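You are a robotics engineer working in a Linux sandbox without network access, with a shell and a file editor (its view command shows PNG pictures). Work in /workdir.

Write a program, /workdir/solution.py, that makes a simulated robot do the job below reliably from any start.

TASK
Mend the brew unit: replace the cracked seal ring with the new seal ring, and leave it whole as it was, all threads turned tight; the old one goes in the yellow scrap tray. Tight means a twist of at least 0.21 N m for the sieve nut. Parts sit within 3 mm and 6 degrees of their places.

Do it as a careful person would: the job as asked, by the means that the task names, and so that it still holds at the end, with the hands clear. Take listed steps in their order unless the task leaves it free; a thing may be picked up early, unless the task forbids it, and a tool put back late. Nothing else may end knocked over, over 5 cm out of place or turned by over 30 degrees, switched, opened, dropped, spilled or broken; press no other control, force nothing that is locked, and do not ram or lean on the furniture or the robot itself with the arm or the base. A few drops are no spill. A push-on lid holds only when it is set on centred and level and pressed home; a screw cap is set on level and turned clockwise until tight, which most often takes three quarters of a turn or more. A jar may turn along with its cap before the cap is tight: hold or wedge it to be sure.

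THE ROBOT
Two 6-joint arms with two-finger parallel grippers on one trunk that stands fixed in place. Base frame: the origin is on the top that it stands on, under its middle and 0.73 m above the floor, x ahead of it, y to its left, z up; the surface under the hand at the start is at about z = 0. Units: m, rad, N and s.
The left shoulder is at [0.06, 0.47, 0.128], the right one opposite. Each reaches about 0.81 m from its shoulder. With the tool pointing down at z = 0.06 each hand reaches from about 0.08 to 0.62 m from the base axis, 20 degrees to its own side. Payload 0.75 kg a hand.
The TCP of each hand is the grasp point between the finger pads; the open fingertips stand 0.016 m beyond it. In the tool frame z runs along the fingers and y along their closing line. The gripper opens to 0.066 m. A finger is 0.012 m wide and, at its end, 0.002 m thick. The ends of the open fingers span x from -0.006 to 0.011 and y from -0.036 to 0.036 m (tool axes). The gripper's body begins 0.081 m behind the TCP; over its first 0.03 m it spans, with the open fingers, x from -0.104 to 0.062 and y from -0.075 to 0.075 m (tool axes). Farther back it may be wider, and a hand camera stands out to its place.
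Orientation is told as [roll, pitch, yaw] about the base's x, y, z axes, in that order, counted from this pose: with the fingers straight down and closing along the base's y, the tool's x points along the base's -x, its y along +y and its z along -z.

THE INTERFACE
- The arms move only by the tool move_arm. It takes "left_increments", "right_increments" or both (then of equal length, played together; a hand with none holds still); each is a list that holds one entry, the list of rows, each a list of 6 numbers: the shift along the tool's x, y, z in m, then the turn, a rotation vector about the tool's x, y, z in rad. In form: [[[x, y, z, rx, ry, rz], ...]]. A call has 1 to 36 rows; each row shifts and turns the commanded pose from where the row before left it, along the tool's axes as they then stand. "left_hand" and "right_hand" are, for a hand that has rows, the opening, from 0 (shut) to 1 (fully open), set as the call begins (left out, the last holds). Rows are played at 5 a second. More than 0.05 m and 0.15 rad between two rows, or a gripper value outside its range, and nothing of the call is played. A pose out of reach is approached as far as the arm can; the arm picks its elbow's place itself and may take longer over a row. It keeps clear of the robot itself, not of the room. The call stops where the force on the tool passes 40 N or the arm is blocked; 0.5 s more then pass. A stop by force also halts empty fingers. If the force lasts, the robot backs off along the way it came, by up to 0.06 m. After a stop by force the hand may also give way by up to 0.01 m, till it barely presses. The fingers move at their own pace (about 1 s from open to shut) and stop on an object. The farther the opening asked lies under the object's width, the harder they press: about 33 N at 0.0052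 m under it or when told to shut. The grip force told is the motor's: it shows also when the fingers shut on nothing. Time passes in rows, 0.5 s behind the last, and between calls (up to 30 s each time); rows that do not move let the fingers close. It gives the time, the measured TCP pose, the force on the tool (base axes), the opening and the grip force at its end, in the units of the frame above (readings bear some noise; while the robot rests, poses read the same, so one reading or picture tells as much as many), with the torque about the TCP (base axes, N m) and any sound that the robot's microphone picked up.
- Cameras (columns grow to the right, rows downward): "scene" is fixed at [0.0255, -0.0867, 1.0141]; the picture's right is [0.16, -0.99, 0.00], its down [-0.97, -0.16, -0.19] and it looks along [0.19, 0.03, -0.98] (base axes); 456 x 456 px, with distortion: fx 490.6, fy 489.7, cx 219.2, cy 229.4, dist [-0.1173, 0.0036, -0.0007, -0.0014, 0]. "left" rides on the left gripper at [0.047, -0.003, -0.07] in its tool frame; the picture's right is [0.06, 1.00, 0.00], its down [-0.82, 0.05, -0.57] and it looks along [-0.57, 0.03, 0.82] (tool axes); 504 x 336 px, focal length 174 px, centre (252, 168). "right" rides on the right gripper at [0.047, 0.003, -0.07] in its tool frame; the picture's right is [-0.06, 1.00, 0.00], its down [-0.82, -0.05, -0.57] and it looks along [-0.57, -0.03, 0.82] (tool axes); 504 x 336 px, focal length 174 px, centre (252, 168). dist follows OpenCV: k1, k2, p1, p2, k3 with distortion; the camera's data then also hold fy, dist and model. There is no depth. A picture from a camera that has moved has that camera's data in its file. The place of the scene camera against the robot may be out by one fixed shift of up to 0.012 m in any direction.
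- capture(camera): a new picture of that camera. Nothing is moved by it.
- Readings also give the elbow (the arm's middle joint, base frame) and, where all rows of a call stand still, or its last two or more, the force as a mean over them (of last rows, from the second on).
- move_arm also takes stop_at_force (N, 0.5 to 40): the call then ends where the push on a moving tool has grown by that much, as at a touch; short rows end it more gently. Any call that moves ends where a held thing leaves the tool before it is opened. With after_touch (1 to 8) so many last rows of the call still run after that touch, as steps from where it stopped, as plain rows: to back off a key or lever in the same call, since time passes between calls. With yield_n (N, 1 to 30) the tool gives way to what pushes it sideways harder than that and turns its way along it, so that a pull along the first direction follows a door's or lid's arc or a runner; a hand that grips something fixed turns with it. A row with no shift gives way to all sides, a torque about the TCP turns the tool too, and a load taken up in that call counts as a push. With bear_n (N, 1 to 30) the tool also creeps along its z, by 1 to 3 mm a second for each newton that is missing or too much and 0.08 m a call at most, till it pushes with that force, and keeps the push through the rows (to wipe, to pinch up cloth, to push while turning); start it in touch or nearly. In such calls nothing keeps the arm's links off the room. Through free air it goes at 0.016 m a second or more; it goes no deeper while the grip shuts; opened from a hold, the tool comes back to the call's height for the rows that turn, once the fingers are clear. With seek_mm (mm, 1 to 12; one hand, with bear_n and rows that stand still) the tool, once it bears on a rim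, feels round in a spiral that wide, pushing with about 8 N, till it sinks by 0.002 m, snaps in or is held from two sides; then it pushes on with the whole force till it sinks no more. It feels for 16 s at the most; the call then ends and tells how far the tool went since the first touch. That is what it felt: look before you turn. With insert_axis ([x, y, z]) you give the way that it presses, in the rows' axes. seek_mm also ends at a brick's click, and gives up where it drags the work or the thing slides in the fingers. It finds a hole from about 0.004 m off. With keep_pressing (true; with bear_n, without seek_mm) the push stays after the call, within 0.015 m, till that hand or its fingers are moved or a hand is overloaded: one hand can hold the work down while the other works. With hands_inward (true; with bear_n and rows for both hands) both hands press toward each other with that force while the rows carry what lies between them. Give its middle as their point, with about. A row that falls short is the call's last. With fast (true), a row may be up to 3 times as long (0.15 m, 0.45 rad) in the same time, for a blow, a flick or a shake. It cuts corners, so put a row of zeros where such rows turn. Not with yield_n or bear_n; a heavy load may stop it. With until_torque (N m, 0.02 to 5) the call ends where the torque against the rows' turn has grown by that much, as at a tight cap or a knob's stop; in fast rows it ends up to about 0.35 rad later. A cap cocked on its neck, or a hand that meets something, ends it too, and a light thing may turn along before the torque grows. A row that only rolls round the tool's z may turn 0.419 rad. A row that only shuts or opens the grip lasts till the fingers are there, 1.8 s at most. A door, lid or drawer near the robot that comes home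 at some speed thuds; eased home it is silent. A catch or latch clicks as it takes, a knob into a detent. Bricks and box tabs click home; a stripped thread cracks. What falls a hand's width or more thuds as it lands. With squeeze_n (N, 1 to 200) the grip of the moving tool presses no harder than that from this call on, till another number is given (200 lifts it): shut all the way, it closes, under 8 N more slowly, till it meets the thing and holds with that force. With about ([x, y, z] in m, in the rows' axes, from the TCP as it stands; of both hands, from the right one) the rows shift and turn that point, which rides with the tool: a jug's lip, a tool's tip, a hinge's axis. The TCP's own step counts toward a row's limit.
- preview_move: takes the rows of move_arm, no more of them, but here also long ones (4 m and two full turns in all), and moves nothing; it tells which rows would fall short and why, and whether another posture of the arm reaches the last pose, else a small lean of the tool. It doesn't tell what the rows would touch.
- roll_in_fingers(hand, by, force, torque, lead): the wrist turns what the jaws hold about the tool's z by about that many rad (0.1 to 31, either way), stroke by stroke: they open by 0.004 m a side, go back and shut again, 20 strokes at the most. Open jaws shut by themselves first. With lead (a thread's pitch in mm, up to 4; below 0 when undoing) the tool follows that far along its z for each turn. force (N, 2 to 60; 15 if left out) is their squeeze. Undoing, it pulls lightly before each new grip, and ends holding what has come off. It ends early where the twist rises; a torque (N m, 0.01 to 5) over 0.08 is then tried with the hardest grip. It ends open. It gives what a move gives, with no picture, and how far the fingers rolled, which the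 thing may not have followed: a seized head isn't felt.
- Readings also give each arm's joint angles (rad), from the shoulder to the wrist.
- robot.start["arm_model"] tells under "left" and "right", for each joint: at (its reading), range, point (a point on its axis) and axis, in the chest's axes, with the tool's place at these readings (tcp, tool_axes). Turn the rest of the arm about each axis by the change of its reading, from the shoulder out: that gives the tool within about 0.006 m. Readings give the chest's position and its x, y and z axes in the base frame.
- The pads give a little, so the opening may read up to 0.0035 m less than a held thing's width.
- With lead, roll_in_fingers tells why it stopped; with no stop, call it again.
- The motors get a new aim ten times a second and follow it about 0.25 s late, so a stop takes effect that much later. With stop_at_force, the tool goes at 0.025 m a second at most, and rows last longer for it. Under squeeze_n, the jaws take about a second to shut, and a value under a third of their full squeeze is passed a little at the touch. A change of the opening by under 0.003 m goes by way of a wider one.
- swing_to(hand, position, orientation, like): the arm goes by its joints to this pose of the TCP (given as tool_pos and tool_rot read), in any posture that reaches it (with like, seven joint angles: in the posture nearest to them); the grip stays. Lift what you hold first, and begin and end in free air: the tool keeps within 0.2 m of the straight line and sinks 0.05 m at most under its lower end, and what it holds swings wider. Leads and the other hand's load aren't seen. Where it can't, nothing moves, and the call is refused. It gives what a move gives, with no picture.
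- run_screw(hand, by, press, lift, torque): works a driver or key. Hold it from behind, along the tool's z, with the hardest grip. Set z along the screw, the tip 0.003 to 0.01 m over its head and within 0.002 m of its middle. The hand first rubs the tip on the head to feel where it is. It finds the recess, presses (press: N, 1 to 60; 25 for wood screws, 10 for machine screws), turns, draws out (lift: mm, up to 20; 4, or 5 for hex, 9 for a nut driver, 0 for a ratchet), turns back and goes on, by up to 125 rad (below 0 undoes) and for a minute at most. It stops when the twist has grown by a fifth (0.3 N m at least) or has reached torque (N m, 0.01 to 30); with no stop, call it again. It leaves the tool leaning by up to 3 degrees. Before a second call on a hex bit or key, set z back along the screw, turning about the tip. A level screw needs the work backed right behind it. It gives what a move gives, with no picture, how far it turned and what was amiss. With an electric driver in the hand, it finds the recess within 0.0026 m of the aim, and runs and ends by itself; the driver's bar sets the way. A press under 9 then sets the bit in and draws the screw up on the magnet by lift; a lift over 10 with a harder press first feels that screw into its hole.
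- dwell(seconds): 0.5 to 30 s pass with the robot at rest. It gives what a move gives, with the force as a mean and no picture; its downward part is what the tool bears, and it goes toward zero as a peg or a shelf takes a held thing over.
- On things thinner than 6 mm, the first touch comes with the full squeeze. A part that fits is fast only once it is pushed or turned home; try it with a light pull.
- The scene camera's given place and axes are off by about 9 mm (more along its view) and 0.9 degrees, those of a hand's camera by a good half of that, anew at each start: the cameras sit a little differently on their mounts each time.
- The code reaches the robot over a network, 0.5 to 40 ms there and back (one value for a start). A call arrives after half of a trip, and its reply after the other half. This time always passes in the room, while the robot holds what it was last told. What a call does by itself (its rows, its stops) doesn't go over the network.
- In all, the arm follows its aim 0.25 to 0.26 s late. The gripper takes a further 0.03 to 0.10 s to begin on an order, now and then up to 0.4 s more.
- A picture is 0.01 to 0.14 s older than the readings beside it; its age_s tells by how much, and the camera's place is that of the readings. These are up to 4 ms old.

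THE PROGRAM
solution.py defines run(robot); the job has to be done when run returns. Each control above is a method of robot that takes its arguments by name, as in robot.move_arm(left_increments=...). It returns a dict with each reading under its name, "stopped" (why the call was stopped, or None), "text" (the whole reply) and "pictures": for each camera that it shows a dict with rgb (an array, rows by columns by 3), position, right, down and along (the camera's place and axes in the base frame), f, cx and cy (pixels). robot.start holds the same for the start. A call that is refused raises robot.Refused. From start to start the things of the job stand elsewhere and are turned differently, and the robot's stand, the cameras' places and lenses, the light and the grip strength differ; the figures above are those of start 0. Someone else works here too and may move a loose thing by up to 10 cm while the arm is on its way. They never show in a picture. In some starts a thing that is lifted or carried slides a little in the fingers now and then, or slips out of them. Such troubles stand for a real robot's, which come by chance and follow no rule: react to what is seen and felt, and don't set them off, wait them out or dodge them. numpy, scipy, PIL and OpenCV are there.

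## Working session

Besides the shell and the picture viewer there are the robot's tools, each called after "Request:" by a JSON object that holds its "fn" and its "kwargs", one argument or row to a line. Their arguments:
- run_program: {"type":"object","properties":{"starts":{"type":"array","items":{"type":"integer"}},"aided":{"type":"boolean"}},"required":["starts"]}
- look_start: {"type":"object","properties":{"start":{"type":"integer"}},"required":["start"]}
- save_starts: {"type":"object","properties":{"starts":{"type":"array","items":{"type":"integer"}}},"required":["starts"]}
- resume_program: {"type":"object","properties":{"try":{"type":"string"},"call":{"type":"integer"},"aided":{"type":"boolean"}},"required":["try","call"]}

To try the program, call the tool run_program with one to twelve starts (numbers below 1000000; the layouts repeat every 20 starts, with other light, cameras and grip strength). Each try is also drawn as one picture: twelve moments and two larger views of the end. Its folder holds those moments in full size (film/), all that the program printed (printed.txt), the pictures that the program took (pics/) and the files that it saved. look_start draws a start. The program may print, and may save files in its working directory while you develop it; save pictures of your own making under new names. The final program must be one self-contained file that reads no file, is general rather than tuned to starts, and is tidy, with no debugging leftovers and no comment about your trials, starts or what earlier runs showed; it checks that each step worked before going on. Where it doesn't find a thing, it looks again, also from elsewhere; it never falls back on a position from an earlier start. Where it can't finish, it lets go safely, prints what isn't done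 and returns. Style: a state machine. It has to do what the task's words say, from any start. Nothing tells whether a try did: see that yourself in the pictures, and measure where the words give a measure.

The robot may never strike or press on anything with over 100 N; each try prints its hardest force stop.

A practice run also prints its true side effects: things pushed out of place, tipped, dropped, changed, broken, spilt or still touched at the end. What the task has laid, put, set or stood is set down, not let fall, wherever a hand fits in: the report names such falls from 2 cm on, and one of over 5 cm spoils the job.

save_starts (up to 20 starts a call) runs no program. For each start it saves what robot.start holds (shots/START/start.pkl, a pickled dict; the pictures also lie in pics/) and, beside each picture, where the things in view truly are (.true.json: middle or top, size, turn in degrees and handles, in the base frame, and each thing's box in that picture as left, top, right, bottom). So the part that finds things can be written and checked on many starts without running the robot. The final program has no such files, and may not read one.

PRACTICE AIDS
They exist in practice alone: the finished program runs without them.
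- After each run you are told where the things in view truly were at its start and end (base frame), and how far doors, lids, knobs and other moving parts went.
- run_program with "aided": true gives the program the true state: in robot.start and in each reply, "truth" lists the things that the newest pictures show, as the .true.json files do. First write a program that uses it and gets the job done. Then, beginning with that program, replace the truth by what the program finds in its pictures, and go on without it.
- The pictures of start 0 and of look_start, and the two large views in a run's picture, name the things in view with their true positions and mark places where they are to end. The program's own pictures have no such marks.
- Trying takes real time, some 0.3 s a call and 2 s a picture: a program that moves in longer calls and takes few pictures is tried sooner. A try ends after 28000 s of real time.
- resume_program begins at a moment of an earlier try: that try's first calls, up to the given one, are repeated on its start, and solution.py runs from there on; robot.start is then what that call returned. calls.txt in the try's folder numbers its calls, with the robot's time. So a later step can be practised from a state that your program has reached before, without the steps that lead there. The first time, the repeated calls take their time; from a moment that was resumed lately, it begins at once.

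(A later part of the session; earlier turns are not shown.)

```bash
cd /workdir; sed -n 1,520p solution.py
```

```text
"""Replace the seal ring of the brew unit.

A state machine (Job) finds the unit, unscrews the nut, lifts off the sieve, lays the cracked
ring in the scrap tray, seats the new ring and the sieve, and turns the nut tight.

The arm nearer to the unit works on it; the other serves what that arm cannot reach. The arms'
readings are off, so every grasp and every fit is guided by edges measured in the hand cameras.
"""
import collections
import functools
import itertools

import cv2
import numpy as np
from scipy.ndimage import maximum_filter1d
from scipy.optimize import least_squares
from scipy.spatial.transform import Rotation


# ---------------------------------------------------------------- geometry

UP = np.array([0.0, 0.0, 1.0])
FINGERS_DOWN = np.diag([-1.0, 1.0, -1.0])
PINCH = np.array([0.002, 0.0, 0.012])     # where the fingertips hold a part, in tool axes


def rot(vector):
    return cv2.Rodrigues(np.asarray(vector, float))[0]


def unrot(matrix):
    return Rotation.from_matrix(matrix).as_rotvec()


def pose(position=(0, 0, 0), axes=np.eye(3)):
    frame = np.eye(4)
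    frame[:3, :3] = axes
    frame[:3, 3] = position
    return frame


def twist(x):
    return pose(x[:3], rot(x[3:6]))


def untwist(frame):
    return np.r_[frame[:3, 3], unrot(frame[:3, :3])]


def inv(frame):
    return pose(-frame[:3, :3].T @ frame[:3, 3], frame[:3, :3].T)


def apply(frame, points):
    return np.asarray(points) @ frame[:3, :3].T + frame[:3, 3]


def gap(frame, goal):
    """Shift and turn, in base axes, that lead from one pose to another."""
    return np.r_[goal[:3, 3] - frame[:3, 3], unrot(goal[:3, :3] @ frame[:3, :3].T)]


def pointing(position, yaw, pitch=0.0):
    """The tool's pose with the fingers down, then pitched about the pinch; above zero its back goes forward."""
    return pose(position, rot(UP * yaw) @ FINGERS_DOWN) @ pose(PINCH, rot([0, pitch, 0])) @ pose(-PINCH)


def dip(pitch):
    """How much lower the fingertips' corner comes at a pitch."""
    return 0.005 * (np.cos(pitch) - 1) + 0.006 * abs(np.sin(pitch))


def pitch_of(up):
    """The pitch at which a direction, given in tool axes, points up."""
    return np.arctan2(up[0], -up[2])


def raised(frame, height):
    return pose(UP * height) @ frame


def norm(vectors):
    return np.linalg.norm(vectors, axis=-1)


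def wrap(angle):
    return (angle + np.pi) % (2 * np.pi) - np.pi


class Chain:
    """Kinematics of one arm."""

    JOINTS = [0, 1, 3, 4, 5, 6]

    def __init__(self, model, chest):
        self.at, self.limits, self.points, self.axes = (
            np.array(model[key], float)[self.JOINTS] for key in ("at", "range", "point", "axis"))
        self.axes /= norm(self.axes)[:, None]
        self.points += chest
        left, _, right = np.linalg.svd(np.array(model["tool_axes"]).T)
        self.tool = pose(np.add(model["tcp"], chest), left @ right)
        self.shoulder = self.points[1]

    def links(self, q):
        """The tool's pose, and each joint's axis and a point on it."""
        frame, axes, points = np.eye(4), [], []
        for axis, point, turn in zip(self.axes, self.points, q - self.at):
            axes.append(frame[:3, :3] @ axis)
            points.append(apply(frame, point))
            turned = rot(axis * turn)
            frame = frame @ pose(point - turned @ point, turned)
        return frame @ self.tool, np.array(axes), np.array(points)

    def forward(self, q):
        return self.links(q)[0]

    def solve(self, goal, q):
        """Joint angles near q that reach the goal, or None."""
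        for _ in range(30):
            tool, axes, points = self.links(q)
            error = gap(tool, goal)
            if np.abs(error).max() < 1e-5:
                return q
            jac = np.vstack([np.cross(axes, tool[:3, 3] - points).T, axes.T])
            step = jac.T @ np.linalg.solve(jac @ jac.T + 1e-5 * np.eye(6), error)
            q = np.clip(q + step * min(1.0, 0.4 / np.abs(step).max()), *self.limits.T)
        return None


# ---------------------------------------------------------------- edges in pictures

def segment(start, end, count):
    """Points on a straight edge: rows of position and tangent."""
    start, end = np.array(start, float), np.array(end, float)
    along = (np.arange(count)[:, None] + 0.5) / count
    return np.c_[start + along * (end - start), np.tile((end - start) / norm(end - start), (count, 1))]


def circle(radius, z, count=48, centre=(0.0, 0.0)):
    angle = np.arange(count) * 2 * np.pi / count
    cos, sin = np.cos(angle), np.sin(angle)
    return np.c_[centre[0] + radius * cos, centre[1] + radius * sin, z + 0 * cos, -sin, cos, 0 * cos]


def turned_edges(rims, eye):
    """Edges of a round thing. A rim is its radius, its height and the half that shows: near, far or both."""
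    edges = []
    for radius, z, half in rims:
        rim = circle(radius, z, int(np.clip(radius / 0.0004, 16, 56)))
        facing = (rim[:, :2] @ eye[:2] / radius - radius) / norm(eye - UP * z)
        edges.append(rim[{"near": facing > 0.03, "far": facing < 0.0, "both": np.isfinite(facing)}[half]])
    return np.vstack(edges)


def finger_corners(width, side):
    """One finger's outline in tool axes: back of the upper edge, the tip's corners, back of the lower edge."""
    corners = np.array([[0.0154, 0.0179, -0.02], [0.008, 0.0018, 0.0169], [0.008, 0.0, 0.0169],
                        [-0.00175, 0.0, 0.0169], [-0.02265, 0.0059, -0.04]])
    return (corners + [0, width / 2, 0]) * [1, side, 1]


def finger_edges(width):
    edges = []
    for side in (-1, 1):
        a, b, c, d, e = finger_corners(width, side)
        edges.append(np.vstack([segment(a, b, 24), segment(c, d, 12), segment(d, e, 24)]) * [1, 1, 1, side, side, side])
    return np.vstack(edges)


HIDDEN, GLARE, TABLE, GREY, RED, BROWN, YELLOW = range(7)


class Picture:
    """A picture with its lens, and the pixels that the fingers leave free."""

    def __init__(self, data):
        self.rgb = np.asarray(data["rgb"])
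        self.tones = np.sqrt(self.rgb.astype(np.float32) * 255)
        self.focal = data["f"]
        self.centre = np.array([data["cx"], data["cy"]]) - 0.5
        left, _, right = np.linalg.svd(np.array([data["right"], data["down"], data["along"]]).T)
        self.camera = pose(data["position"], left @ right)
        self.free = self.all_free()

    def all_free(self):
        return np.pad(np.ones(self.rgb[3:-3, 3:-3, 0].shape, np.uint8), 3)

    def pixels(self, points):
        """Where points, given in the camera's axes, show."""
        return points[..., :2] / np.maximum(points[..., 2:], 1e-3) * self.focal + self.centre

    def sample(self, layer, pixels):
        at = np.clip(np.round(pixels), 0, np.array(layer.shape[1::-1]) - 1).astype(int)
        return layer[at[..., 1], at[..., 0]]

    def hide(self, outline):
        polygon = np.round(np.clip(outline, -2e4, 2e4)).astype(np.int32)
        cv2.fillPoly(self.free, [polygon], 0)
        cv2.polylines(self.free, [polygon], True, 0, 6)

    def hide_fingers(self, mount, width):
        for side in (-1, 1):
            a, b, c, d, e = self.pixels(apply(inv(mount), finger_corners(width, side)))
            self.hide(np.array([b + 20 * (a - b), b, c, d, d + 20 * (e - d)]))
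            knuckle = self.pixels(apply(inv(mount), [0.0154, side * (width / 2 + 0.012), -0.02]))
            self.hide(knuckle + np.array([[0, -4], [side * 600, -4], [side * 600, 600], [0, 4]]))

    def hide_part(self, part, frame):
        rims = np.vstack([circle(part.radius, z) for z in (0, part.height)])[:, :3]
        self.hide(cv2.convexHull(self.pixels(apply(frame, rims)).astype(np.float32))[:, 0])

    def colours(self):
        """Each pixel's kind of colour, with the dark fingers taken as neutral."""
        soft = cv2.GaussianBlur(self.rgb.astype(np.float32), (0, 0), 0.8) + 4
        fingers = (self.free == 0) & (soft.mean(2) > 15) & (soft.mean(2) < 80)
        red, green, blue = np.moveaxis(soft / np.median(soft[fingers] / soft[fingers][:, 1:2], 0), 2, 0)
        warm, hue = red > 1.35 * blue, (green - blue) / np.maximum(red - blue, 1)
        return np.select([self.free == 0, blue > 1.11 * red, ~warm & (soft[..., 0] > 252), ~warm, hue < 0.22, hue < 0.52],
                         [HIDDEN, TABLE, GLARE, GREY, RED, BROWN], YELLOW)

    def colours_at(self, points):
        """The kind of colour that shows at points of the base frame."""
        return self.sample(self.colours, self.pixels(apply(inv(self.camera), points)))

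    def trace(self, frame, edges):
        """Pixels and normals of edge points whose frame is given in the camera's axes."""
        at = self.pixels(apply(frame, edges[:, :3]))
        along = self.pixels(apply(frame, edges[:, :3] + 1e-4 * edges[:, 3:])) - at
        along /= norm(along)[:, None] + 1e-12
        return at, np.c_[-along[:, 1], along[:, 0]]

    def slopes(self, blur):
        soft = cv2.GaussianBlur(self.tones, (0, 0), blur)
        return np.stack([cv2.Sobel(soft, -1, 1, 0), cv2.Sobel(soft, -1, 0, 1)], -1) / 8

    def nearest_edges(self, at, normals, reach):
        """How far along each normal the nearest clear edge lies, and whether there is one."""
        steps = np.arange(-reach - 1, reach + 1.01, 0.25)
        grid = (at[:, None] + steps[:, None] * normals[:, None]).astype(np.float32)
        along = (normals[:, None, ::-1] * [1, -1]).astype(np.float32)
        profile = np.mean([cv2.remap(self.tones, grid + shift * along, None, cv2.INTER_CUBIC, None, cv2.BORDER_REPLICATE)
                           for shift in (-1, 0, 1)], axis=0)
        change = norm(profile[:, 4:] - profile[:, :-4])
        before, here, after, steps = change[:, :-2], change[:, 1:-1], change[:, 2:], steps[3:-3]
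        score = here * (here >= before) * (here > after) * np.exp(-0.5 * (steps / reach) ** 2)
        best = np.arange(len(at)), score.argmax(1)
        bend = np.minimum(before[best] - 2 * here[best] + after[best], -1e-6)
        return steps[best[1]] + 0.125 * (before[best] - after[best]) / bend, score[best] > 6

    def fit(self, edges_from, frame_of, spread, reaches=(4, 3, 2, 2), start=None):
        """Move a thing until its edges lie on the picture's.

        frame_of(x) gives its frame in the camera's axes, spread is how far x may be from zero,
        and edges_from(eye) gives the edges that show from a place in the thing's own frame.
        """
        x = np.zeros(len(spread)) if start is None else np.array(start, float)
        prior = np.diag(1 / np.square(spread))
        for reach in reaches:
            edges = edges_from(inv(frame_of(x))[:3, 3])
            at, normals = self.trace(frame_of(x), edges)
            shown = self.sample(self.free, at) > 0
            if shown.sum() < 12:
                return Fit(frame_of(x), x, prior, 0, 0.0)
            points, at, normals = edges[shown, :3], at[shown], normals[shown]
            offsets, found = self.nearest_edges(at, normals, reach)
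            jac = np.array([((self.pixels(apply(frame_of(x + 1e-5 * step), points)) - at) * normals).sum(1)
                            for step in np.eye(len(x))]).T / 1e-5
            left = offsets
            for scale in (0.8, 0.5, 0.35, 0.3):
                weight = 4 * found / (1 + (left / (scale * reach)) ** 2) ** 2
                info = jac.T @ (jac * weight[:, None]) + prior
                step = np.linalg.solve(info, jac.T @ (weight * offsets) - prior @ x)
                left = offsets - jac @ step
            x = x + step
        hits = found & (np.abs(left) < 0.7)
        return Fit(frame_of(x), x, info, int(hits.sum()), hits.mean())


class Fit:
    """A fitted frame, in the camera's axes, with how many and what share of its edge points were met."""

    def __init__(self, frame, x, info, hits, share):
        self.frame, self.x, self.info, self.hits, self.share = frame, x, info, hits, share


def find_mount(picture, given, width):
    """The hand camera's true place in tool axes, from where the dark fingers show."""
    edges = finger_edges(width)
    _, normals = picture.trace(inv(given), edges)
    shifts = np.array(list(itertools.product(np.arange(-0.026, 0.0261, 0.002), repeat=3)))
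    at = picture.pixels(apply(inv(given), edges[None, :, :3] - shifts[:, None]))
    slope = (picture.sample(picture.slopes(2.5).mean(2), at) * normals).sum(-1)
    score = np.abs(np.clip(slope, -8, 8).mean(1))
    fits = [picture.fit(lambda eye: edges, lambda x: inv(pose(given[:3, 3] + x[:3], rot(x[3:]) @ given[:3, :3])),
                        [0.005] * 3 + [0.004] * 3, (6, 4, 3, 2, 2), np.r_[shifts[k], 0, 0, 0])
            for k in np.argsort(-score)[:4]]
    best = max(fits, key=lambda fit: fit.hits)
    return inv(best.frame) if best.share > 0.6 else None


# ---------------------------------------------------------------- the things

# The unit's frame lies on the table under the stud, its y pointing away from the brew chamber.
PLATE = np.array([[-0.0599, -0.1507], [0.0599, -0.1507], [0.0599, 0.0694], [-0.0599, 0.0694]])
PLATE_TOP = 0.004
CHAMBER = (0.0, -0.0884)
HOUSING = np.array([[-0.04, -0.13, 0.0], [0.04, 0.047, 0.066]])
PISTON = np.array([[-0.024, -0.024, 0.07], [0.024, 0.024, 0.105]])
STUD_TOP = 0.118
TRAY = np.array([[-0.05, -0.065, 0.0], [0.05, 0.065, 0.025]])
TRAY_FLOOR = 0.004
MAST = np.array([[-0.2, -0.022], [0.018, 0.022]])
TALLEST = 0.25
CLOSE, NEAR = 0.18, 0.3   # from how far a camera tells how a part lies, and makes out one that is not flat
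LOWEST_GRASP = 0.0193     # height of the TCP that keeps the fingertips just clear


def behind(box, eye, edges):
    """Which edge points a box hides from the eye."""
    rays = edges[:, :3] - eye
    cuts = (box[:, None] - eye) / np.where(np.abs(rays) < 1e-9, 1e-9, rays)
    enters, leaves = cuts.min(0).max(1), cuts.max(0).min(1)
    return (enters < leaves) & (enters < 1) & (leaves > 0)


def unit_edges(eye):
    corners = np.c_[PLATE, [PLATE_TOP] * 4]
    edges = np.vstack([segment(a, b, int(norm(b - a) / 0.005)) for a, b in zip(corners, np.roll(corners, -1, 0))]
                      + [circle(0.0253, 0.0689, 36, CHAMBER), circle(0.0209, 0.0689, 36, CHAMBER)])
    return edges[~behind(HOUSING, eye, edges) & ~behind(PISTON, eye, edges)]


def whole_unit_edges(eye):
    return np.vstack([unit_edges(eye), circle(0.0141, 0.1248, 36), circle(0.0246, 0.1091, 36)])


def search_unit(picture, guess, turn):
    """Fit the whole unit in a picture from a guess of its frame whose yaw may be off by the given turn."""
    slopes = picture.slopes(1.5) * picture.free[..., None, None]
    steps = np.arange(-0.02, 0.021, 0.004)
    shifts = np.array(list(itertools.product(steps, steps, (-0.02, -0.007, 0.007, 0.02))))
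    eye = inv(guess)[:3, 3] - UP * NUT.seat
    shifts[:, :2] += shifts[:, 2:] * eye[:2] / eye[2]
    starts = []
    for yaw in np.arange(-turn, turn + 1e-3, 0.05):
        turned = pose(axes=rot(UP * yaw))
        edges = unit_edges(inv(guess @ turned)[:3, 3])[::2]
        _, normals = picture.trace(guess @ turned, edges)
        at = picture.pixels(apply(guess, apply(turned, edges[:, :3])[None] + shifts[:, None]))
        score = np.minimum(norm(np.einsum("spcd,pd->spc", picture.sample(slopes, at), normals)), 8).mean(1)
        starts += [(score[k], guess @ pose(shifts[k]) @ turned) for k in np.argsort(-score)[:4]]
    starts.sort(key=lambda start: -start[0])
    fits = [picture.fit(whole_unit_edges, lambda x: frame @ twist(x), [0.03] * 3 + [0.08] * 3, (6, 5, 4, 3, 2, 2))
            for _, frame in starts[:12]]
    return max(fits, key=lambda fit: fit.hits)


class Part:
    """A round part. Its frame lies in the middle of its underside."""

    def __init__(self, name, colour, radius, bore, height, waist, seat, rims, rims_below=(), fine_rims=()):
        self.name, self.colour = name, colour
        self.rims, self.rims_below = rims, rims_below    # as seen from above and, if it has a wrong side, from below
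        self.fine_rims = fine_rims                       # those that show only in the hand
        self.radius, self.bore, self.height = radius, bore, height
        self.waist = waist    # height of the middle of its outer side
        self.seat = seat      # height of its underside in the unit
        self.grasp = max(LOWEST_GRASP, waist + PINCH[2])

    def edges(self, eye, fine=False):
        if self.rims_below and eye[2] < self.waist:
            return turned_edges(self.rims_below, eye)
        return turned_edges([*self.rims, *self.fine_rims] if fine else self.rims, eye)

    def middle(self, frame):
        return apply(frame, UP * self.waist)

    def foot(self, frame):
        """The point under its middle at the height of its lowest edge."""
        z = min(frame[2, 3], apply(frame, UP * self.height)[2]) - self.radius * norm(frame[:2, 2])
        return np.r_[self.middle(frame)[:2], z]

    def grasp_position(self, frame, yaw, pitch):
        position = self.middle(frame) - rot(UP * yaw) @ FINGERS_DOWN @ PINCH
        return np.r_[position[:2], max(position[2], self.foot(frame)[2] + LOWEST_GRASP + dip(pitch))]


RING_RIMS = [(0.027, 0.0064, "far"), (0.027, 0.0015, "near"), (0.0207, 0.007, "near"), (0.0207, 0.0005, "far")]
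OLD_RING = Part("cracked ring", BROWN, 0.027, 0.0207, 0.008, 0.004, 0.092, RING_RIMS)
NEW_RING = Part("new ring", RED, 0.027, 0.0207, 0.008, 0.004, 0.092, RING_RIMS)
SIEVE = Part("sieve", GREY, 0.0246, 0.0035, 0.01, 0.005, 0.1,
             [(0.0245, 0.0094, "far"), (0.0245, 0.0082, "near"), (0.0245, 0.0, "near"), (0.0035, 0.0086, "both")],
             fine_rims=[(0.024, 0.0098, "near"), (0.0042, 0.0099, "both")])
NUT = Part("nut", YELLOW, 0.014, 0.0033, 0.016, 0.0095, 0.11,
           [(0.014, 0.015, "far"), (0.0139, 0.0156, "near"), (0.014, 0.005, "near"), (0.0035, 0.015, "both")],
           [(0.014, 0.0066, "far"), (0.0139, 0.006, "near"), (0.014, 0.016, "near"), (0.0035, 0.001, "both"),
            (0.0073, 0.0006, "both")])


def search_part(picture, part, guess, span, rise, tilts=(0.0,), lean=0.006):
    """Fit a part in a picture from a guess of its frame.

    It may be off by span along that frame's x and y and by rise along its z; tilts are turns about its y to try.
    """
    slopes = picture.slopes(1.0) * picture.free[..., None, None]
    edges_from = functools.partial(part.edges, fine=norm(guess[:3, 3]) < 0.12)
    spans = np.r_[np.broadcast_to(span, 2), rise]
    counts = (spans / [1.3, 1.3, 2.6] * picture.focal / norm(guess[:3, 3])).astype(int)
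    xs, ys, zs = (np.arange(-count, count + 1) * size / max(count, 1) for size, count in zip(spans, counts))

    def frame_of(x):
        return guess @ pose(UP * part.waist) @ twist(x) @ pose(-UP * part.waist)

    starts = []
    for tilt in tilts:
        frame = frame_of([0, 0, 0, 0, tilt, 0])
        edges = edges_from(inv(frame)[:3, 3])[::2]
        _, normals = picture.trace(frame, edges)
        for z in zs:
            level = np.array(list(itertools.product(xs, ys, [z])))
            at = picture.pixels(apply(frame, edges[:, :3])[None] + (level @ guess[:3, :3].T)[:, None])
            score = np.minimum(norm(np.einsum("spcd,pd->spc", picture.sample(slopes, at), normals)), 12).mean(1)
            starts.append((score.max(), np.r_[level[score.argmax()], 0, tilt, 0]))
    starts.sort(key=lambda start: -start[0])
    spread = [*spans, lean, max(lean, *np.abs(tilts)), 1e-3]
    fits = [picture.fit(edges_from, frame_of, spread, (2, 2, 2, 2), x) for _, x in starts[:8]]
    return max(fits, key=lambda fit: fit.hits)


def tinted(picture, part, frame, z):
    """What share of a part shows, at that height, a colour that it can have."""
    shown = picture.sample(picture.colours, picture.pixels(apply(frame, circle(part.radius - 0.003, z)[:, :3])))
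    return np.isin(shown, [part.colour, GLARE, HIDDEN] + [TABLE] * (part.colour == GREY)).mean()


def perforated(picture, frame):
    """Whether the sieve, its frame given in the camera's axes, shows the face with the holes."""
    face = np.vstack([circle(radius, SIEVE.height) for radius in np.linspace(0.011, 0.02, 8)])[:, :3]
    soft = cv2.GaussianBlur(picture.rgb.min(2).astype(np.float32), (0, 0), 0.5)
    specks = cv2.morphologyEx(soft, cv2.MORPH_BLACKHAT, np.ones((3, 3), np.uint8))
    return np.percentile(picture.sample(specks, picture.pixels(apply(frame, face))), 85) > 2.6


def nut_on_side(picture, place):
    """The nut's frame if the patch of its colour at a place is as long and narrow as its side, else None."""
    cells = (GRID[:61, :61] - GRID[30, 30]) / 3 + place + UP * NUT.radius
    patch = cv2.morphologyEx((picture.colours_at(cells) == NUT.colour).astype(np.uint8), cv2.MORPH_CLOSE, np.ones((5, 5)))
    if patch.sum() < 400:
        return None
    spreads, axes = np.linalg.eigh(np.cov(cells[patch > 0].T))
    _, narrow, long = 4 * np.sqrt(np.abs(spreads))
    if abs(long - 0.031) > 0.005 or narrow > 0.9 * long:
        return None
    return pose(cells[patch > 0].mean(0), rot(np.cross(UP, axes[:, 1]) * np.pi / 2)) @ pose(-UP * NUT.waist)


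def search_lying(picture, part, place, propped):
    """The frame of a part at a place, or None. It leans only if propped; how it lies shows only from close by."""
    seen, sight = inv(picture.camera), picture.camera[:3, 3] - place
    over = pose(UP * part.height, rot([np.pi, 0, 0]))

    def merit(fit):
        return fit.share * (fit.hits > 30) - 0.6 * (1 - tinted(picture, part, fit.frame, part.waist))

    fit = search_part(picture, part, seen @ pose(place), 0.007, 0.005)
    if part is NUT and norm(sight) < NEAR:
        flipped = search_part(picture, part, seen @ pose(place) @ over, 0.007, 0.005)
        fit = flipped if flipped.hits > 1.08 * fit.hits else fit
    best = merit(fit)
    for tilt in (0.2, 0.45, 0.8):
        doubt = 0.05 + 0.1 * min(tilt, 0.45)
        if best + doubt > 0.86 or norm(sight) > NEAR or (best > 0.66 and not propped):
            break
        lift = part.radius * np.sin(tilt) - part.waist * (1 - np.cos(tilt))
        for yaw in np.linspace(0, 2 * np.pi, 4 + int(8 * np.sin(tilt)), endpoint=False):
            guess = seen @ pose(place + sight * lift / sight[2], rot(UP * yaw))
            leaning = search_part(picture, part, guess, 0.006 + 0.008 * np.sin(tilt), 0.004, (tilt,), 0.15)
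            if merit(leaning) - doubt > best:
                fit, best = leaning, merit(leaning) - doubt
    frame = picture.camera @ fit.frame
    standing = nut_on_side(picture, place) if part is NUT and best < 0.68 else None
    if standing is not None:
        frame = standing
    elif best < 0.58:
        return None
    if norm(sight) > CLOSE:
        return pose(part.middle(frame) * [1, 1, 0])
    return frame @ over if part is SIEVE and not perforated(picture, fit.frame) else frame


def find_on_stack(picture, unit, part):
    """The frame, in the unit's, of a part that lies on the stack or of a ring that hangs from it, or None."""
    unit = inv(picture.camera) @ unit
    # Ways to lie: yaw, how far off the axis and below the seat, tilts about y and about x, and the odds.
    ways = [(0.0, 0.0003, 0.004, (-0.1, 0.0, 0.1), 0.05, 1.3), (0.0, 0.02, 0.002, (-0.25, 0.0, 0.25), 0.2, 1.0)]
    if part.rims is RING_RIMS:
        ways += [(yaw, 0.02, 0.01, (-0.6, 0.6), 0.2, 0.9) for yaw in np.arange(6) * np.pi / 6]
    best, frame = 0.5, None
    for yaw, span, sag, tilts, lean, odds in ways:
        if best > 0.9 * odds:
            break
        fit = search_part(picture, part, unit @ pose(UP * (part.seat + 0.005), rot(UP * yaw)), span, 0.01, tilts, lean)
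        lying = inv(unit) @ fit.frame
        likely = fit.share > 0.45 and lying[2, 3] > part.seat - sag and tinted(picture, part, fit.frame, part.height) > 0.7
        if likely and odds * fit.share > best:
            best, frame = odds * fit.share, lying
    if frame is None and part is NUT:
        places = [apply(inv(picture.camera @ unit), place) for place in sightings(picture, part, part.seat + 0.002)]
        frame = next((pose(place) for place in places if 0.008 < norm(place[:2]) < 0.03), None)
    return frame


# ---------------------------------------------------------------- the table seen from above

CELL = 0.0025
GRID = np.moveaxis(np.mgrid[-0.2:0.7:CELL, -0.85:0.85:CELL, 0:1][..., 0], 0, -1)


def cell_of(points):
```

```bash
cd /workdir; sed -n 520,1050p solution.py
```

```text
def cell_of(points):
    index = np.round((points[..., :2] - GRID[0, 0, :2]) / CELL).astype(int)
    return tuple(np.moveaxis(np.clip(index, 0, np.array(GRID.shape[:2]) - 1), -1, 0))


def outside(corners, points):
    """How far points lie outside the rectangle that spans the corners; inside it is below zero."""
    low, high = corners.min(0)[:2], corners.max(0)[:2]
    return np.maximum(low - points[..., :2], points[..., :2] - high).max(-1)


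def likeness(colours, colour, body, around):
    """How well, up to 1, a shape of that colour fits at each cell."""
    votes = np.where(colours == colour, 0.5, -0.5) * (colours > GLARE)
    return cv2.filter2D(votes, -1, body / body.sum() - around / around.sum())


def sightings(picture, part, z):
    """Places, the likeliest first, where a patch of the part's colour and shape shows at that height."""
    r = np.hypot(*np.mgrid[-17:18, -17:18]) * CELL
    colours = picture.colours_at(GRID + UP * (z + 0.7 * part.height))
    score = likeness(np.where(colours == GLARE, GREY, colours) if part is SIEVE else colours, part.colour,
                     (r >= part.bore) & (r <= part.radius),
                     (r < part.bore - 0.006) | (np.abs(r - part.radius - 0.01) < 0.004))
    score[score < np.where(norm(GRID - picture.camera[:3, 3]) < NEAR, 0.3, 0.55)] = 0
    places = []
    while score.max() > 0 and len(places) < 6:
        places.append(GRID.reshape(-1, 3)[score.argmax()] + UP * z)
        score[norm(GRID[..., :2] - places[-1][:2]) < 0.03] = 0
    return places


def find_tray(picture):
    """The tray's frame, or None."""
    rim, foot = (picture.colours_at(GRID + UP * z) for z in TRAY[::-1, 2])
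    colours = np.where(rim == YELLOW, foot, rim)
    colours[colours == OLD_RING.colour] = HIDDEN
    best, frame = 0.7, None
    for yaw in np.arange(0, np.pi, 0.1) if (colours == YELLOW).sum() > 1000 else ():
        beyond = outside(TRAY, (GRID[:85, :85] - GRID[42, 42]) @ rot(UP * yaw))
        score = likeness(colours, YELLOW, beyond < 0, (beyond > 0.002) & (beyond < 0.015))
        if score.max() > best:
            best, frame = score.max(), pose(GRID.reshape(-1, 3)[score.argmax()], rot(UP * yaw))
    return frame


def hand_points():
    """Points on the hand's undersides, in tool axes."""
    levels = [(-0.017, -0.009, 0.003, 0.038), (0.0, -0.013, 0.008, 0.052), (0.02, -0.018, 0.018, 0.075),
              (0.055, -0.07, 0.035, 0.03), (0.081, -0.062, 0.104, 0.075), (0.11, 0.104, 0.135, 0.03),
              (0.15, -0.045, 0.11, 0.045), (0.22, -0.045, 0.045, 0.045)]
    return np.array([(-x, y, -z) for z, back, front, half in levels
                     for x in np.linspace(back, front, int((front - back) / 0.02) + 2)
                     for y in np.linspace(-half, half, int(half / 0.01) + 2)])


class Table:
    """What is known of the table top: where it was seen bare, where the loose things lie and how high it all stands."""

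    HAND = hand_points()
    MARGINS = np.arange(0, 0.036, 0.005)

    def __init__(self, unit, shoulders):
        local = apply(inv(unit), GRID)
        from_arms = np.min([norm((GRID - shoulder)[..., :2]) for shoulder in shoulders], 0)
        self.known = (outside(PLATE, local) < 0.02) | (norm(GRID) < 0.08) | (from_arms < 0.15)
        self.fixed = np.select(
            [outside(MAST, GRID) < 0, from_arms < 0.06, norm(local) < NEW_RING.radius, norm(GRID) < 0.038,
             outside(HOUSING, local) < 0.004, norm(GRID) < 0.052, outside(PLATE, local) < 0],
            [1.0, 0.2, STUD_TOP, 0.1, 0.07, 0.05, PLATE_TOP]).astype(np.float32)
        self.parts = {}
        self.tray = None
        self.refuted = []     # places where a part could not be had or laid

    def heights(self):
        """Heights of the robot and the unit; what else hides the table is taken to rise steeply from its front."""
        unknown = ~self.known
        if self.tray is not None:
            unknown &= outside(TRAY, apply(inv(self.tray), GRID)) > 0.015
        unknown = cv2.morphologyEx(unknown.astype(np.uint8), cv2.MORPH_OPEN, np.ones((7, 7)))
        depth = GRID[..., 0] - np.maximum.accumulate(np.where(unknown, -1.0, GRID[..., 0]), 0)
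        guessed = np.minimum(1.75 * depth, 8 * CELL * cv2.distanceTransform(unknown, cv2.DIST_L2, 5))
        return np.maximum(self.fixed, np.minimum(guessed, TALLEST).astype(np.float32))

    def locate(self, picture, part, expected=()):
        """The frame of a part that lies on the table in this picture, or None."""
        relief, eye = self.relief(without=part), picture.camera[:3, 3]
        places = sightings(picture, part, 0.0)
        for wanted in expected:
            places.sort(key=lambda place: norm(place - wanted))
            places.insert(sum(norm(place - wanted) < 0.02 for place in places), wanted)
        for place in places:
            sight = np.linspace(place + UP * 0.03, eye, 100)
            in_view = norm(place - eye) < min(0.55, 2.5 * eye[2]) and (relief[cell_of(sight)][:, 0] < sight[:, 2]).all()
            if part.colour == YELLOW and abs(outside(TRAY, apply(inv(self.tray), place))) < 0.012:
                continue
            if in_view and sum(norm(place - refuted) < 0.015 for refuted in self.refuted) < 2:
                frame = search_lying(picture, part, place, relief[cell_of(place)][self.MARGINS < part.radius + 0.006].any())
                if frame is not None:
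                    return frame
        return None

    def update(self, picture, parts, expected=()):
        """Take in a picture: more of the bare table, and the places of the tray and of these parts."""
        self.known |= picture.colours_at(GRID) == TABLE
        tray = find_tray(picture)
        if tray is not None:
            self.tray = tray
        for part in parts:
            frame = self.locate(picture, part, expected)
            if frame is not None:
                self.parts[part] = frame

    def relief(self, without=None):
        """The heights of all things but one part, widened by each of the margins."""
        heights = self.heights()
        if self.tray is not None:
            beyond = outside(TRAY, apply(inv(self.tray), GRID))
            heights[beyond < 0.001] = np.where(beyond < -0.004, TRAY_FLOOR, TRAY[1, 2])[beyond < 0.001]
        for part, frame in self.parts.items():
            under = norm((GRID - part.middle(frame))[..., :2]) < part.radius + 0.003
            heights[under] = 0 if part is without else part.height + 2 * part.radius * norm(frame[:2, 2])
        sizes = 2 * np.round(self.MARGINS / CELL).astype(int) + 1
        return np.stack([cv2.dilate(heights, cv2.getStructuringElement(cv2.MORPH_ELLIPSE, (size, size)))
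                         for size in sizes], -1)

    def clearance(self, relief, tools):
        """How far the hand is above everything at each pose, for each of the margins."""
        tools = np.array(tools)
        points = self.HAND @ tools[:, :3, :3].transpose(0, 2, 1) + tools[:, None, :3, 3]
        return (points[..., 2:] - relief[cell_of(points)]).min(1)

    def room(self, relief, tools):
        """How much room the hand has to its sides at each pose; below zero it touches something."""
        return np.r_[-0.02, self.MARGINS][(self.clearance(relief, tools) > -0.001).sum(1)]

    def floor(self, part):
        """The height of what a part lies on."""
        return TRAY_FLOOR if self.in_tray(part) else min(self.fixed[cell_of(part.middle(self.parts[part]))], PLATE_TOP)

    def in_tray(self, part):
        if self.tray is None or part not in self.parts:
            return False
        return outside(TRAY, part.middle(inv(self.tray) @ self.parts[part])) < 0.005 - part.radius


# ---------------------------------------------------------------- the arms

FULL_OPENING = 0.066
WRIST = np.array([0.0, 0.0, -0.2])
WRIST_REACH = 0.585
LONGEST_ROW = 0.049
STILL = [0.0] * 6


class Trouble(Exception):
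    """A step did not work."""


class Lost(Trouble):
    """A thing was sought from everywhere in vain."""


class Arm:
    """One arm with its camera. Poses are true ones: the joints' zero errors are taken out."""

    def __init__(self, robot, side):
        self.robot, self.side, self.reply = robot, side, robot.start
        self.chain = Chain(robot.start["arm_model"][side], robot.start["chest position"])
        self.zeros = np.zeros(6)
        self.lean = np.zeros(6)
        self.mount = None
        self.held = None      # the part in the hand
        self.hold = None      # that part's frame in tool axes
        self.square = False   # whether the part lay flat and was taken across its middle
        self.resting = False
        self.take(robot.start)
        self.aim = self.q
        self.roll_sign = -np.sign(self.chain.axes[5] @ self.chain.tool[:3, 2])

    def read(self, name):
        return self.reply[f"{self.side}_{name}"]

    def take(self, reply):
        self.reply = reply
        told = pose(self.read("tool_pos"), Rotation.from_euler("xyz", self.read("tool_rot")).as_matrix() @ FINGERS_DOWN)
        joints = np.array(self.read("joint angles"))[Chain.JOINTS]
        solved = self.chain.solve(told, joints)
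        self.joints = joints if solved is None else solved

    @property
    def q(self):
        return self.joints + self.zeros

    @property
    def tool(self):
        return self.chain.forward(self.q)

    @property
    def yaw(self):
        tool = self.tool
        bearing = self.bearing(tool[:3, 3])
        return bearing + wrap(np.arctan2(-tool[0, 1], tool[1, 1]) - bearing)

    @property
    def pitch(self):
        return pitch_of(self.tool[2, :3])

    @property
    def position(self):
        """Where the TCP would be at no pitch."""
        return apply(self.tool, PINCH) - rot(UP * self.yaw) @ FINGERS_DOWN @ PINCH

    @property
    def upright(self):
        """The pitch at which the held part is the right way up."""
        return wrap(pitch_of(self.hold[:3, 2]) - 0.7) + 0.7

    def bearing(self, position):
        """The yaw at which the wrist is in the middle of its range."""
        return np.arctan2(*(position - self.chain.shoulder)[1::-1])

    def distance(self, positions):
        return norm((positions - self.chain.shoulder)[..., :2])

    def reaches(self, tools):
        return norm(tools[..., :3, :3] @ WRIST + tools[..., :3, 3] - self.chain.shoulder) < WRIST_REACH

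    def elbow_room(self, position, turns, pitch):
        """How much nearer to the arm's own base the hand could work, at yaws counted from the bearing."""
        leaning = np.interp(pitch * np.cos(turns), [-0.8, -0.35, 0.0, 0.4], [0.1, 0.07, 0.0, -0.032])
        return self.distance(position) - 0.145 - 0.045 * np.abs(np.sin(turns)) - leaning

    def reaching(self, position, yaw, pitch=0.0):
        """That pose, slanted outward if the arm is else too short."""
        axis = np.cross(position - self.chain.shoulder, UP) / self.distance(position)
        for slant in np.arange(0, 0.8, 0.02):
            tool = pose(position, rot(axis * slant)) @ pointing(0 * UP, yaw, pitch)
            if self.reaches(tool):
                return tool
        raise Trouble(f"the {self.side} arm does not reach")

    def play(self, q):
        """How far each joint trails its command through friction."""
        reach = self.distance(self.chain.forward(q)[:3, 3])
        return np.array([0.001, np.clip(0.026 * reach - 0.0015, 0.003, 0.014), 0.0045, 0.0008, 0.0005, 0.0])

    def send(self, rows, **options):
        for first in range(0, len(rows), 36):
            self.take(self.robot.move_arm(**{f"{self.side}_increments": [rows[first:first + 36]]}, **options))
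            if self.reply["stopped"]:
                self.aim, self.lean = self.q, np.zeros(6)
                break

    def plan(self, goals, step):
        """Joint angles along straight lines from the present aim through the goals."""
        q, path = self.aim, []
        start = self.chain.forward(q)
        for goal in goals:
            way = gap(start, goal)
            count = int(max(norm(way[:3]) / step, norm(way[3:]) / 0.11)) + 1
            for share in np.arange(1, count + 1) / count:
                q = self.chain.solve(pose(start[:3, 3] + share * way[:3], rot(share * way[3:]) @ start[:3, :3]), q)
                if q is None:
                    raise Trouble(f"the {self.side} arm does not reach")
                path.append(q)
            start = goal
        return path

    def move(self, *goals, step=0.035, rock=0.03, in_touch=False, **options):
        """Go through the goals, leading each joint by its friction.

        Rocking the wrist a little makes the arm take up small steps that it would else ignore.
        In touch with something, the move goes on from the last aim, not from the readings.
        """
        if not in_touch:
            self.aim = self.q
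        path = self.plan(goals, step)
        path += path[-1:] * 2
        command = self.chain.forward(self.aim - self.zeros + self.lean * self.play(self.aim))
        rows = []
        for k, q in enumerate(path, 1 - len(path)):
            self.lean = np.clip(self.lean + (q - self.aim) / 0.001, -1, 1)
            roll = rock * (-1) ** k * (k < 0 and norm(q - self.aim) < 0.06)
            following = self.chain.forward(q - self.zeros + self.lean * self.play(q)) @ pose(axes=rot(UP * roll))
            row = untwist(inv(command) @ following)
            if norm(row[:3]) > LONGEST_ROW:
                row[:3] /= 2
                rows.append(row[:3].tolist() + STILL[3:])
            rows.append(row.tolist())
            command, self.aim = following, q
        self.send(rows + [STILL], **options)

    def settle(self, goal, tolerance=0.0006, tries=4):
        for _ in range(tries):
            if norm(gap(self.tool, goal)[:3]) < tolerance or self.bears():
                break
            self.move(goal)

    def roll(self, angle, rate=0.35, **options):
        """Turn the wrist alone; above zero is anticlockwise seen from above."""
        count = int(abs(angle) / rate) + 1
        self.aim = self.aim + [0, 0, 0, 0, 0, angle * self.roll_sign]
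        self.send([[0.0] * 5 + [-angle / count]] * count + [STILL], **options)

    def grip(self, width, squeeze=200):
        self.send([STILL], squeeze_n=squeeze, **{f"{self.side}_hand": float(np.clip(width / FULL_OPENING, 0, 1))})

    def bears(self):
        """Whether the hand presses down on something."""
        return bool(self.reply["stopped"]) or self.read("force")[2] > 14

    def grips(self, part):
        """Whether the opening fits the part. A nut that lay on its side may be held by its faces."""
        return self.grips_across(part) or (part is NUT and 0.0075 < self.read("width") < 2 * part.radius)

    def grips_across(self, part):
        return abs(self.read("width") + 0.001 - 2 * part.radius) < 0.005

    def let_go(self, width=FULL_OPENING):
        self.grip(width)
        self.held = None

    def look(self):
        picture = Picture(self.robot.capture(camera=self.side)["pictures"][self.side])
        if self.mount is None:
            self.mount = find_mount(picture, inv(self.chain.forward(self.joints)) @ picture.camera, self.read("width"))
        if self.mount is None:
            raise Trouble(f"the {self.side} camera does not make out the fingers")
        picture.camera = self.tool @ self.mount
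        picture.hide_fingers(self.mount, self.read("width"))
        return picture


class Survey:
    """The unit's place and both arms' zero errors, fitted to all views of the unit."""

    def __init__(self, arms, place):
        self.arms, self.views = arms, []
        self.place = np.array(place, float)

    @property
    def unit(self):
        return pose([*self.place[:2], 0], rot(UP * self.place[2]))

    def count(self, arm):
        return sum(self.arms[view[0]] is arm for view in self.views)

    def add(self, arm, fit):
        tool = inv(fit.frame) @ inv(arm.mount)
        lever = np.eye(6)
        lever[:3, 3:] = np.cross(np.eye(3), tool[:3, 3])
        noise = np.linalg.inv(fit.info) * 4 + lever @ np.diag([0.0005] * 3 + [0.003] * 3) ** 2 @ lever.T
        self.views.append((self.arms.index(arm), arm.joints, arm.mount @ fit.frame,
                           np.linalg.cholesky(np.linalg.inv(noise)).T))

        def misfit(x):
            unit = pose([x[0], x[1], 0], rot(UP * x[2]))
            zeros = x[3:].reshape(2, 6)
            return np.concatenate([x[3:] / 0.05] + [
                weight @ untwist(inv(self.arms[k].chain.forward(joints + zeros[k]) @ seen) @ unit)
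                for k, joints, seen, weight in self.views])

        x = least_squares(misfit, np.r_[self.place, self.arms[0].zeros, self.arms[1].zeros], x_scale=0.01).x
        self.place, self.arms[0].zeros, self.arms[1].zeros = x[:3], x[3:9], x[9:]


# ---------------------------------------------------------------- handling the parts

REACH = 0.565         # how far from its shoulder an arm works with the fingers straight down
HOVER = 0.06          # height of the TCP for a close look at the table
OVERVIEW = 0.16       # and for a look at the stack or round a place
LOOKOUT_HEIGHT = 0.29
REST = (0.22, 0.31, -1.5)     # x, y and yaw for the left arm, mirrored for the right
LOOKOUTS = [(0.2, 0.12, -1.5), (0.2, 0.12, -0.3), (0.12, 0.16, -0.6), (0.29, 0.14, -0.9),
            (0.24, 0.14, -2.4), (0.2, 0.26, 0.2), (0.28, 0.6, 1.0), (0.22, 0.14, 1.4)]
TURNS = np.arange(-27, 28) / 10     # yaws from an arm's bearing
TURNED = np.array([pose(axes=rot(UP * turn)) for turn in TURNS])
PITCHES = np.array(sorted(np.arange(-6, 7) / 10, key=abs))
SWING = np.pi / 4     # how far the hand may pitch with its fingertips at the table


class Workshop:
    """The two arms at the table. The worker is the arm nearer to the unit."""

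    def __init__(self, robot):
        self.arms = [Arm(robot, side) for side in ("left", "right")]
        self.survey = self.table = self.worker = None
        self.stack = {part: pose(UP * part.seat) for part in (OLD_RING, SIEVE, NUT)}    # in the unit's frame
        self.lost_at = np.zeros(3)

    def other(self, arm):
        return self.arms[1 - self.arms.index(arm)]

    def serving(self, position):
        """The worker, unless only the other arm reaches the position."""
        helper = self.other(self.worker)
        reach = REACH if position[0] > self.worker.chain.shoulder[0] else 0.0
        return self.worker if self.worker.distance(position) < max(reach, helper.distance(position)) else helper

    @property
    def stud(self):
        return self.survey.unit[:3, 3]

    @property
    def stack_yaw(self):
        """The yaw at which the camera looks across the unit."""
        return self.yaw_along(self.survey.unit[:3, 0])

    def yaw_along(self, line):
        """The worker's easier yaw over the stud at which the fingers close square to a line."""
        bearing = self.worker.bearing(self.stud)
        return bearing + wrap(2 * (np.arctan2(line[1], line[0]) - bearing)) / 2

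    # ------------------------------------------------------------ getting about

    def travel(self, arm, position, yaw, pitch=0.0):
        """Take the hand over what is in the way, in a bow round the mast. What it holds is carried low."""
        start = arm.position
        count = int(max(norm(position - start) / 0.03, abs(yaw - arm.yaw) / 0.1, abs(pitch - arm.pitch) / 0.1)) + 2
        line, yaws, pitches = (np.linspace(*ends, count) for ends in ((start, position), (arm.yaw, yaw), (arm.pitch, pitch)))
        way = line
        if self.table is not None:
            if arm.held:
                line[1:-1, 2] = line[:, 2].min()
            relief = self.table.relief()[..., :5]
            mast = relief > TALLEST + 0.01

            def clearance(heights, way):
                return self.table.clearance(heights, list(map(pointing, way, yaws, pitches)))

            way = min((line + np.outer(np.sin(np.linspace(0, np.pi, count)), [bow, 0, 0]) for bow in (0, 0.04, 0.08, 0.12)),
                      key=lambda way: (clearance(mast, way) < 0).sum())
            needed = maximum_filter1d(way[:, 2] + np.maximum(0.02 - clearance(relief * ~mast, way).min(1), 0), 3)
            way[:, 2] = np.minimum(np.maximum.accumulate(needed), np.maximum.accumulate(needed[::-1])[::-1])
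        arm.resting = False
        arm.move(*map(arm.reaching, way, yaws, pitches), arm.reaching(position, yaw, pitch), step=0.042)
        self.check_hold(arm)
        if arm.reply["stopped"]:
            raise Trouble(f"the {arm.side} arm was stopped on its way")

    def go_to_lookout(self, arm, lookout):
        x, y, yaw = lookout
        side = np.sign(arm.chain.shoulder[1])
        self.travel(arm, np.array([x, side * y, LOOKOUT_HEIGHT]), side * yaw)

    def rest(self, arm):
        if not arm.resting:
            self.go_to_lookout(arm, REST)
            arm.resting = True

    def visit(self, arm, position, yaw, pitch=0.0):
        self.rest(self.other(arm))
        self.travel(arm, position, yaw, pitch)

    def tour(self, arms, lookouts):
        """Pictures from each of the lookouts, each with the arm that took it."""
        for arm in arms:
            self.rest(self.other(arm))
            for lookout in lookouts:
                self.go_to_lookout(arm, lookout)
                yield arm, arm.look()

    def rooms(self, arm, position, relief, pitch):
        """How much room the hand has at a position, for each of the turns."""
        tools = pose(position + UP * dip(pitch), rot(UP * arm.bearing(position))) @ TURNED @ pointing(0 * UP, 0, pitch)
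        wrist_straight = (pitch < -0.65) & (np.abs(TURNS) < 0.7)
        usable = arm.reaches(tools) & (np.abs(TURNS) < 2.75 - abs(pitch)) & ~wrist_straight
        return np.where(usable, np.minimum(self.table.room(relief, tools), arm.elbow_room(position, TURNS, pitch)), -0.04)

    def best_attitude(self, arm, position, relief, pitches=(0.0,), axis=UP):
        """The yaw, and the first of the pitches, that leave the hand room at a position; and that room.

        The fingers close as square to the axis as they can. After a look in vain another yaw is favoured.
        """
        yaws, best = arm.bearing(position) + TURNS, None
        skews = np.abs(np.cos(yaws) * axis[1] - np.sin(yaws) * axis[0])
        costs = 0.1 * skews + 0.003 * np.abs(yaws - self.stack_yaw - wrap(2.0 * len(self.table.refuted)))
        for pitch in pitches:
            rooms = np.where(skews < 0.2, self.rooms(arm, position, relief, pitch), -0.04)
            k = np.argmax(rooms + np.convolve(rooms, [0.1] * 5, "same") - costs)
            if best is None or rooms[k] > best[2]:
                best = yaws[k], pitch, rooms[k]
            if best[2] >= 0.005:
                break
        return best

    def free_spot(self, part, arms, wish, room_at):
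        """A place on the table, near the wish, where room_at(arm, position, relief) gives these arms room."""
        relief = self.table.relief()
        spots = GRID[::6, ::6].reshape(-1, 3)
        spots = spots[(relief[cell_of(spots)][:, -1] == 0) & (spots[:, 0] > self.worker.chain.shoulder[0])]
        distances = np.array([arm.distance(spots) for arm in arms])
        costs = 0.08 * norm(spots - wish) + 0.3 * np.maximum(distances.max(0) - REACH, 0)
        costs[(distances.min(0) < 0.22) | (distances.max(0) > REACH + 0.03)] = np.inf
        for place in self.table.refuted:
            costs[norm(spots - place) < 0.05] = np.inf
        plenty, best, spot = 0.03, -np.inf, None
        for k in np.argsort(costs):
            if plenty - costs[k] <= best:
                break
            room = min(plenty, *(room_at(arm, spots[k] + UP * part.grasp, relief) for arm in arms))
            if room > 0 and room - costs[k] > best:
                best, spot = room - costs[k], spots[k]
        if spot is None:
            raise Trouble(f"there is no room for the {part.name}")
        return spot

    def room_to_lay(self, arm, position, relief):
        return self.best_attitude(arm, position, relief, (arm.upright if arm.held else 0.0) + PITCHES[:5])[2]

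    def rooms_to_swing(self, arm, position, relief):
        return np.min([self.rooms(arm, position, relief, pitch) for pitch in (-SWING, 0.0, SWING)], 0)

    def beside_unit(self, arm):
        return self.stud + [0, 0.14 * np.sign(arm.chain.shoulder[1]), 0]

    # ------------------------------------------------------------ looking

    def overviews(self, places):
        for place in places:
            arm, above = self.serving(place), place * [1, 1, 0] + UP * OVERVIEW
            yaw, _, room = self.best_attitude(arm, above, self.table.relief())
            if room > 0:
                self.visit(arm, above, yaw)
                yield arm.look()

    def views(self, near):
        """Pictures of the table: from over a place, from the first lookouts, from round the unit, from the others."""
        arms = [self.serving(near), self.other(self.serving(near))]
        round_unit = apply(self.survey.unit, [[0, 0.09, 0], [0.08, 0, 0], [-0.08, 0, 0], [0, -0.16, 0]])
```

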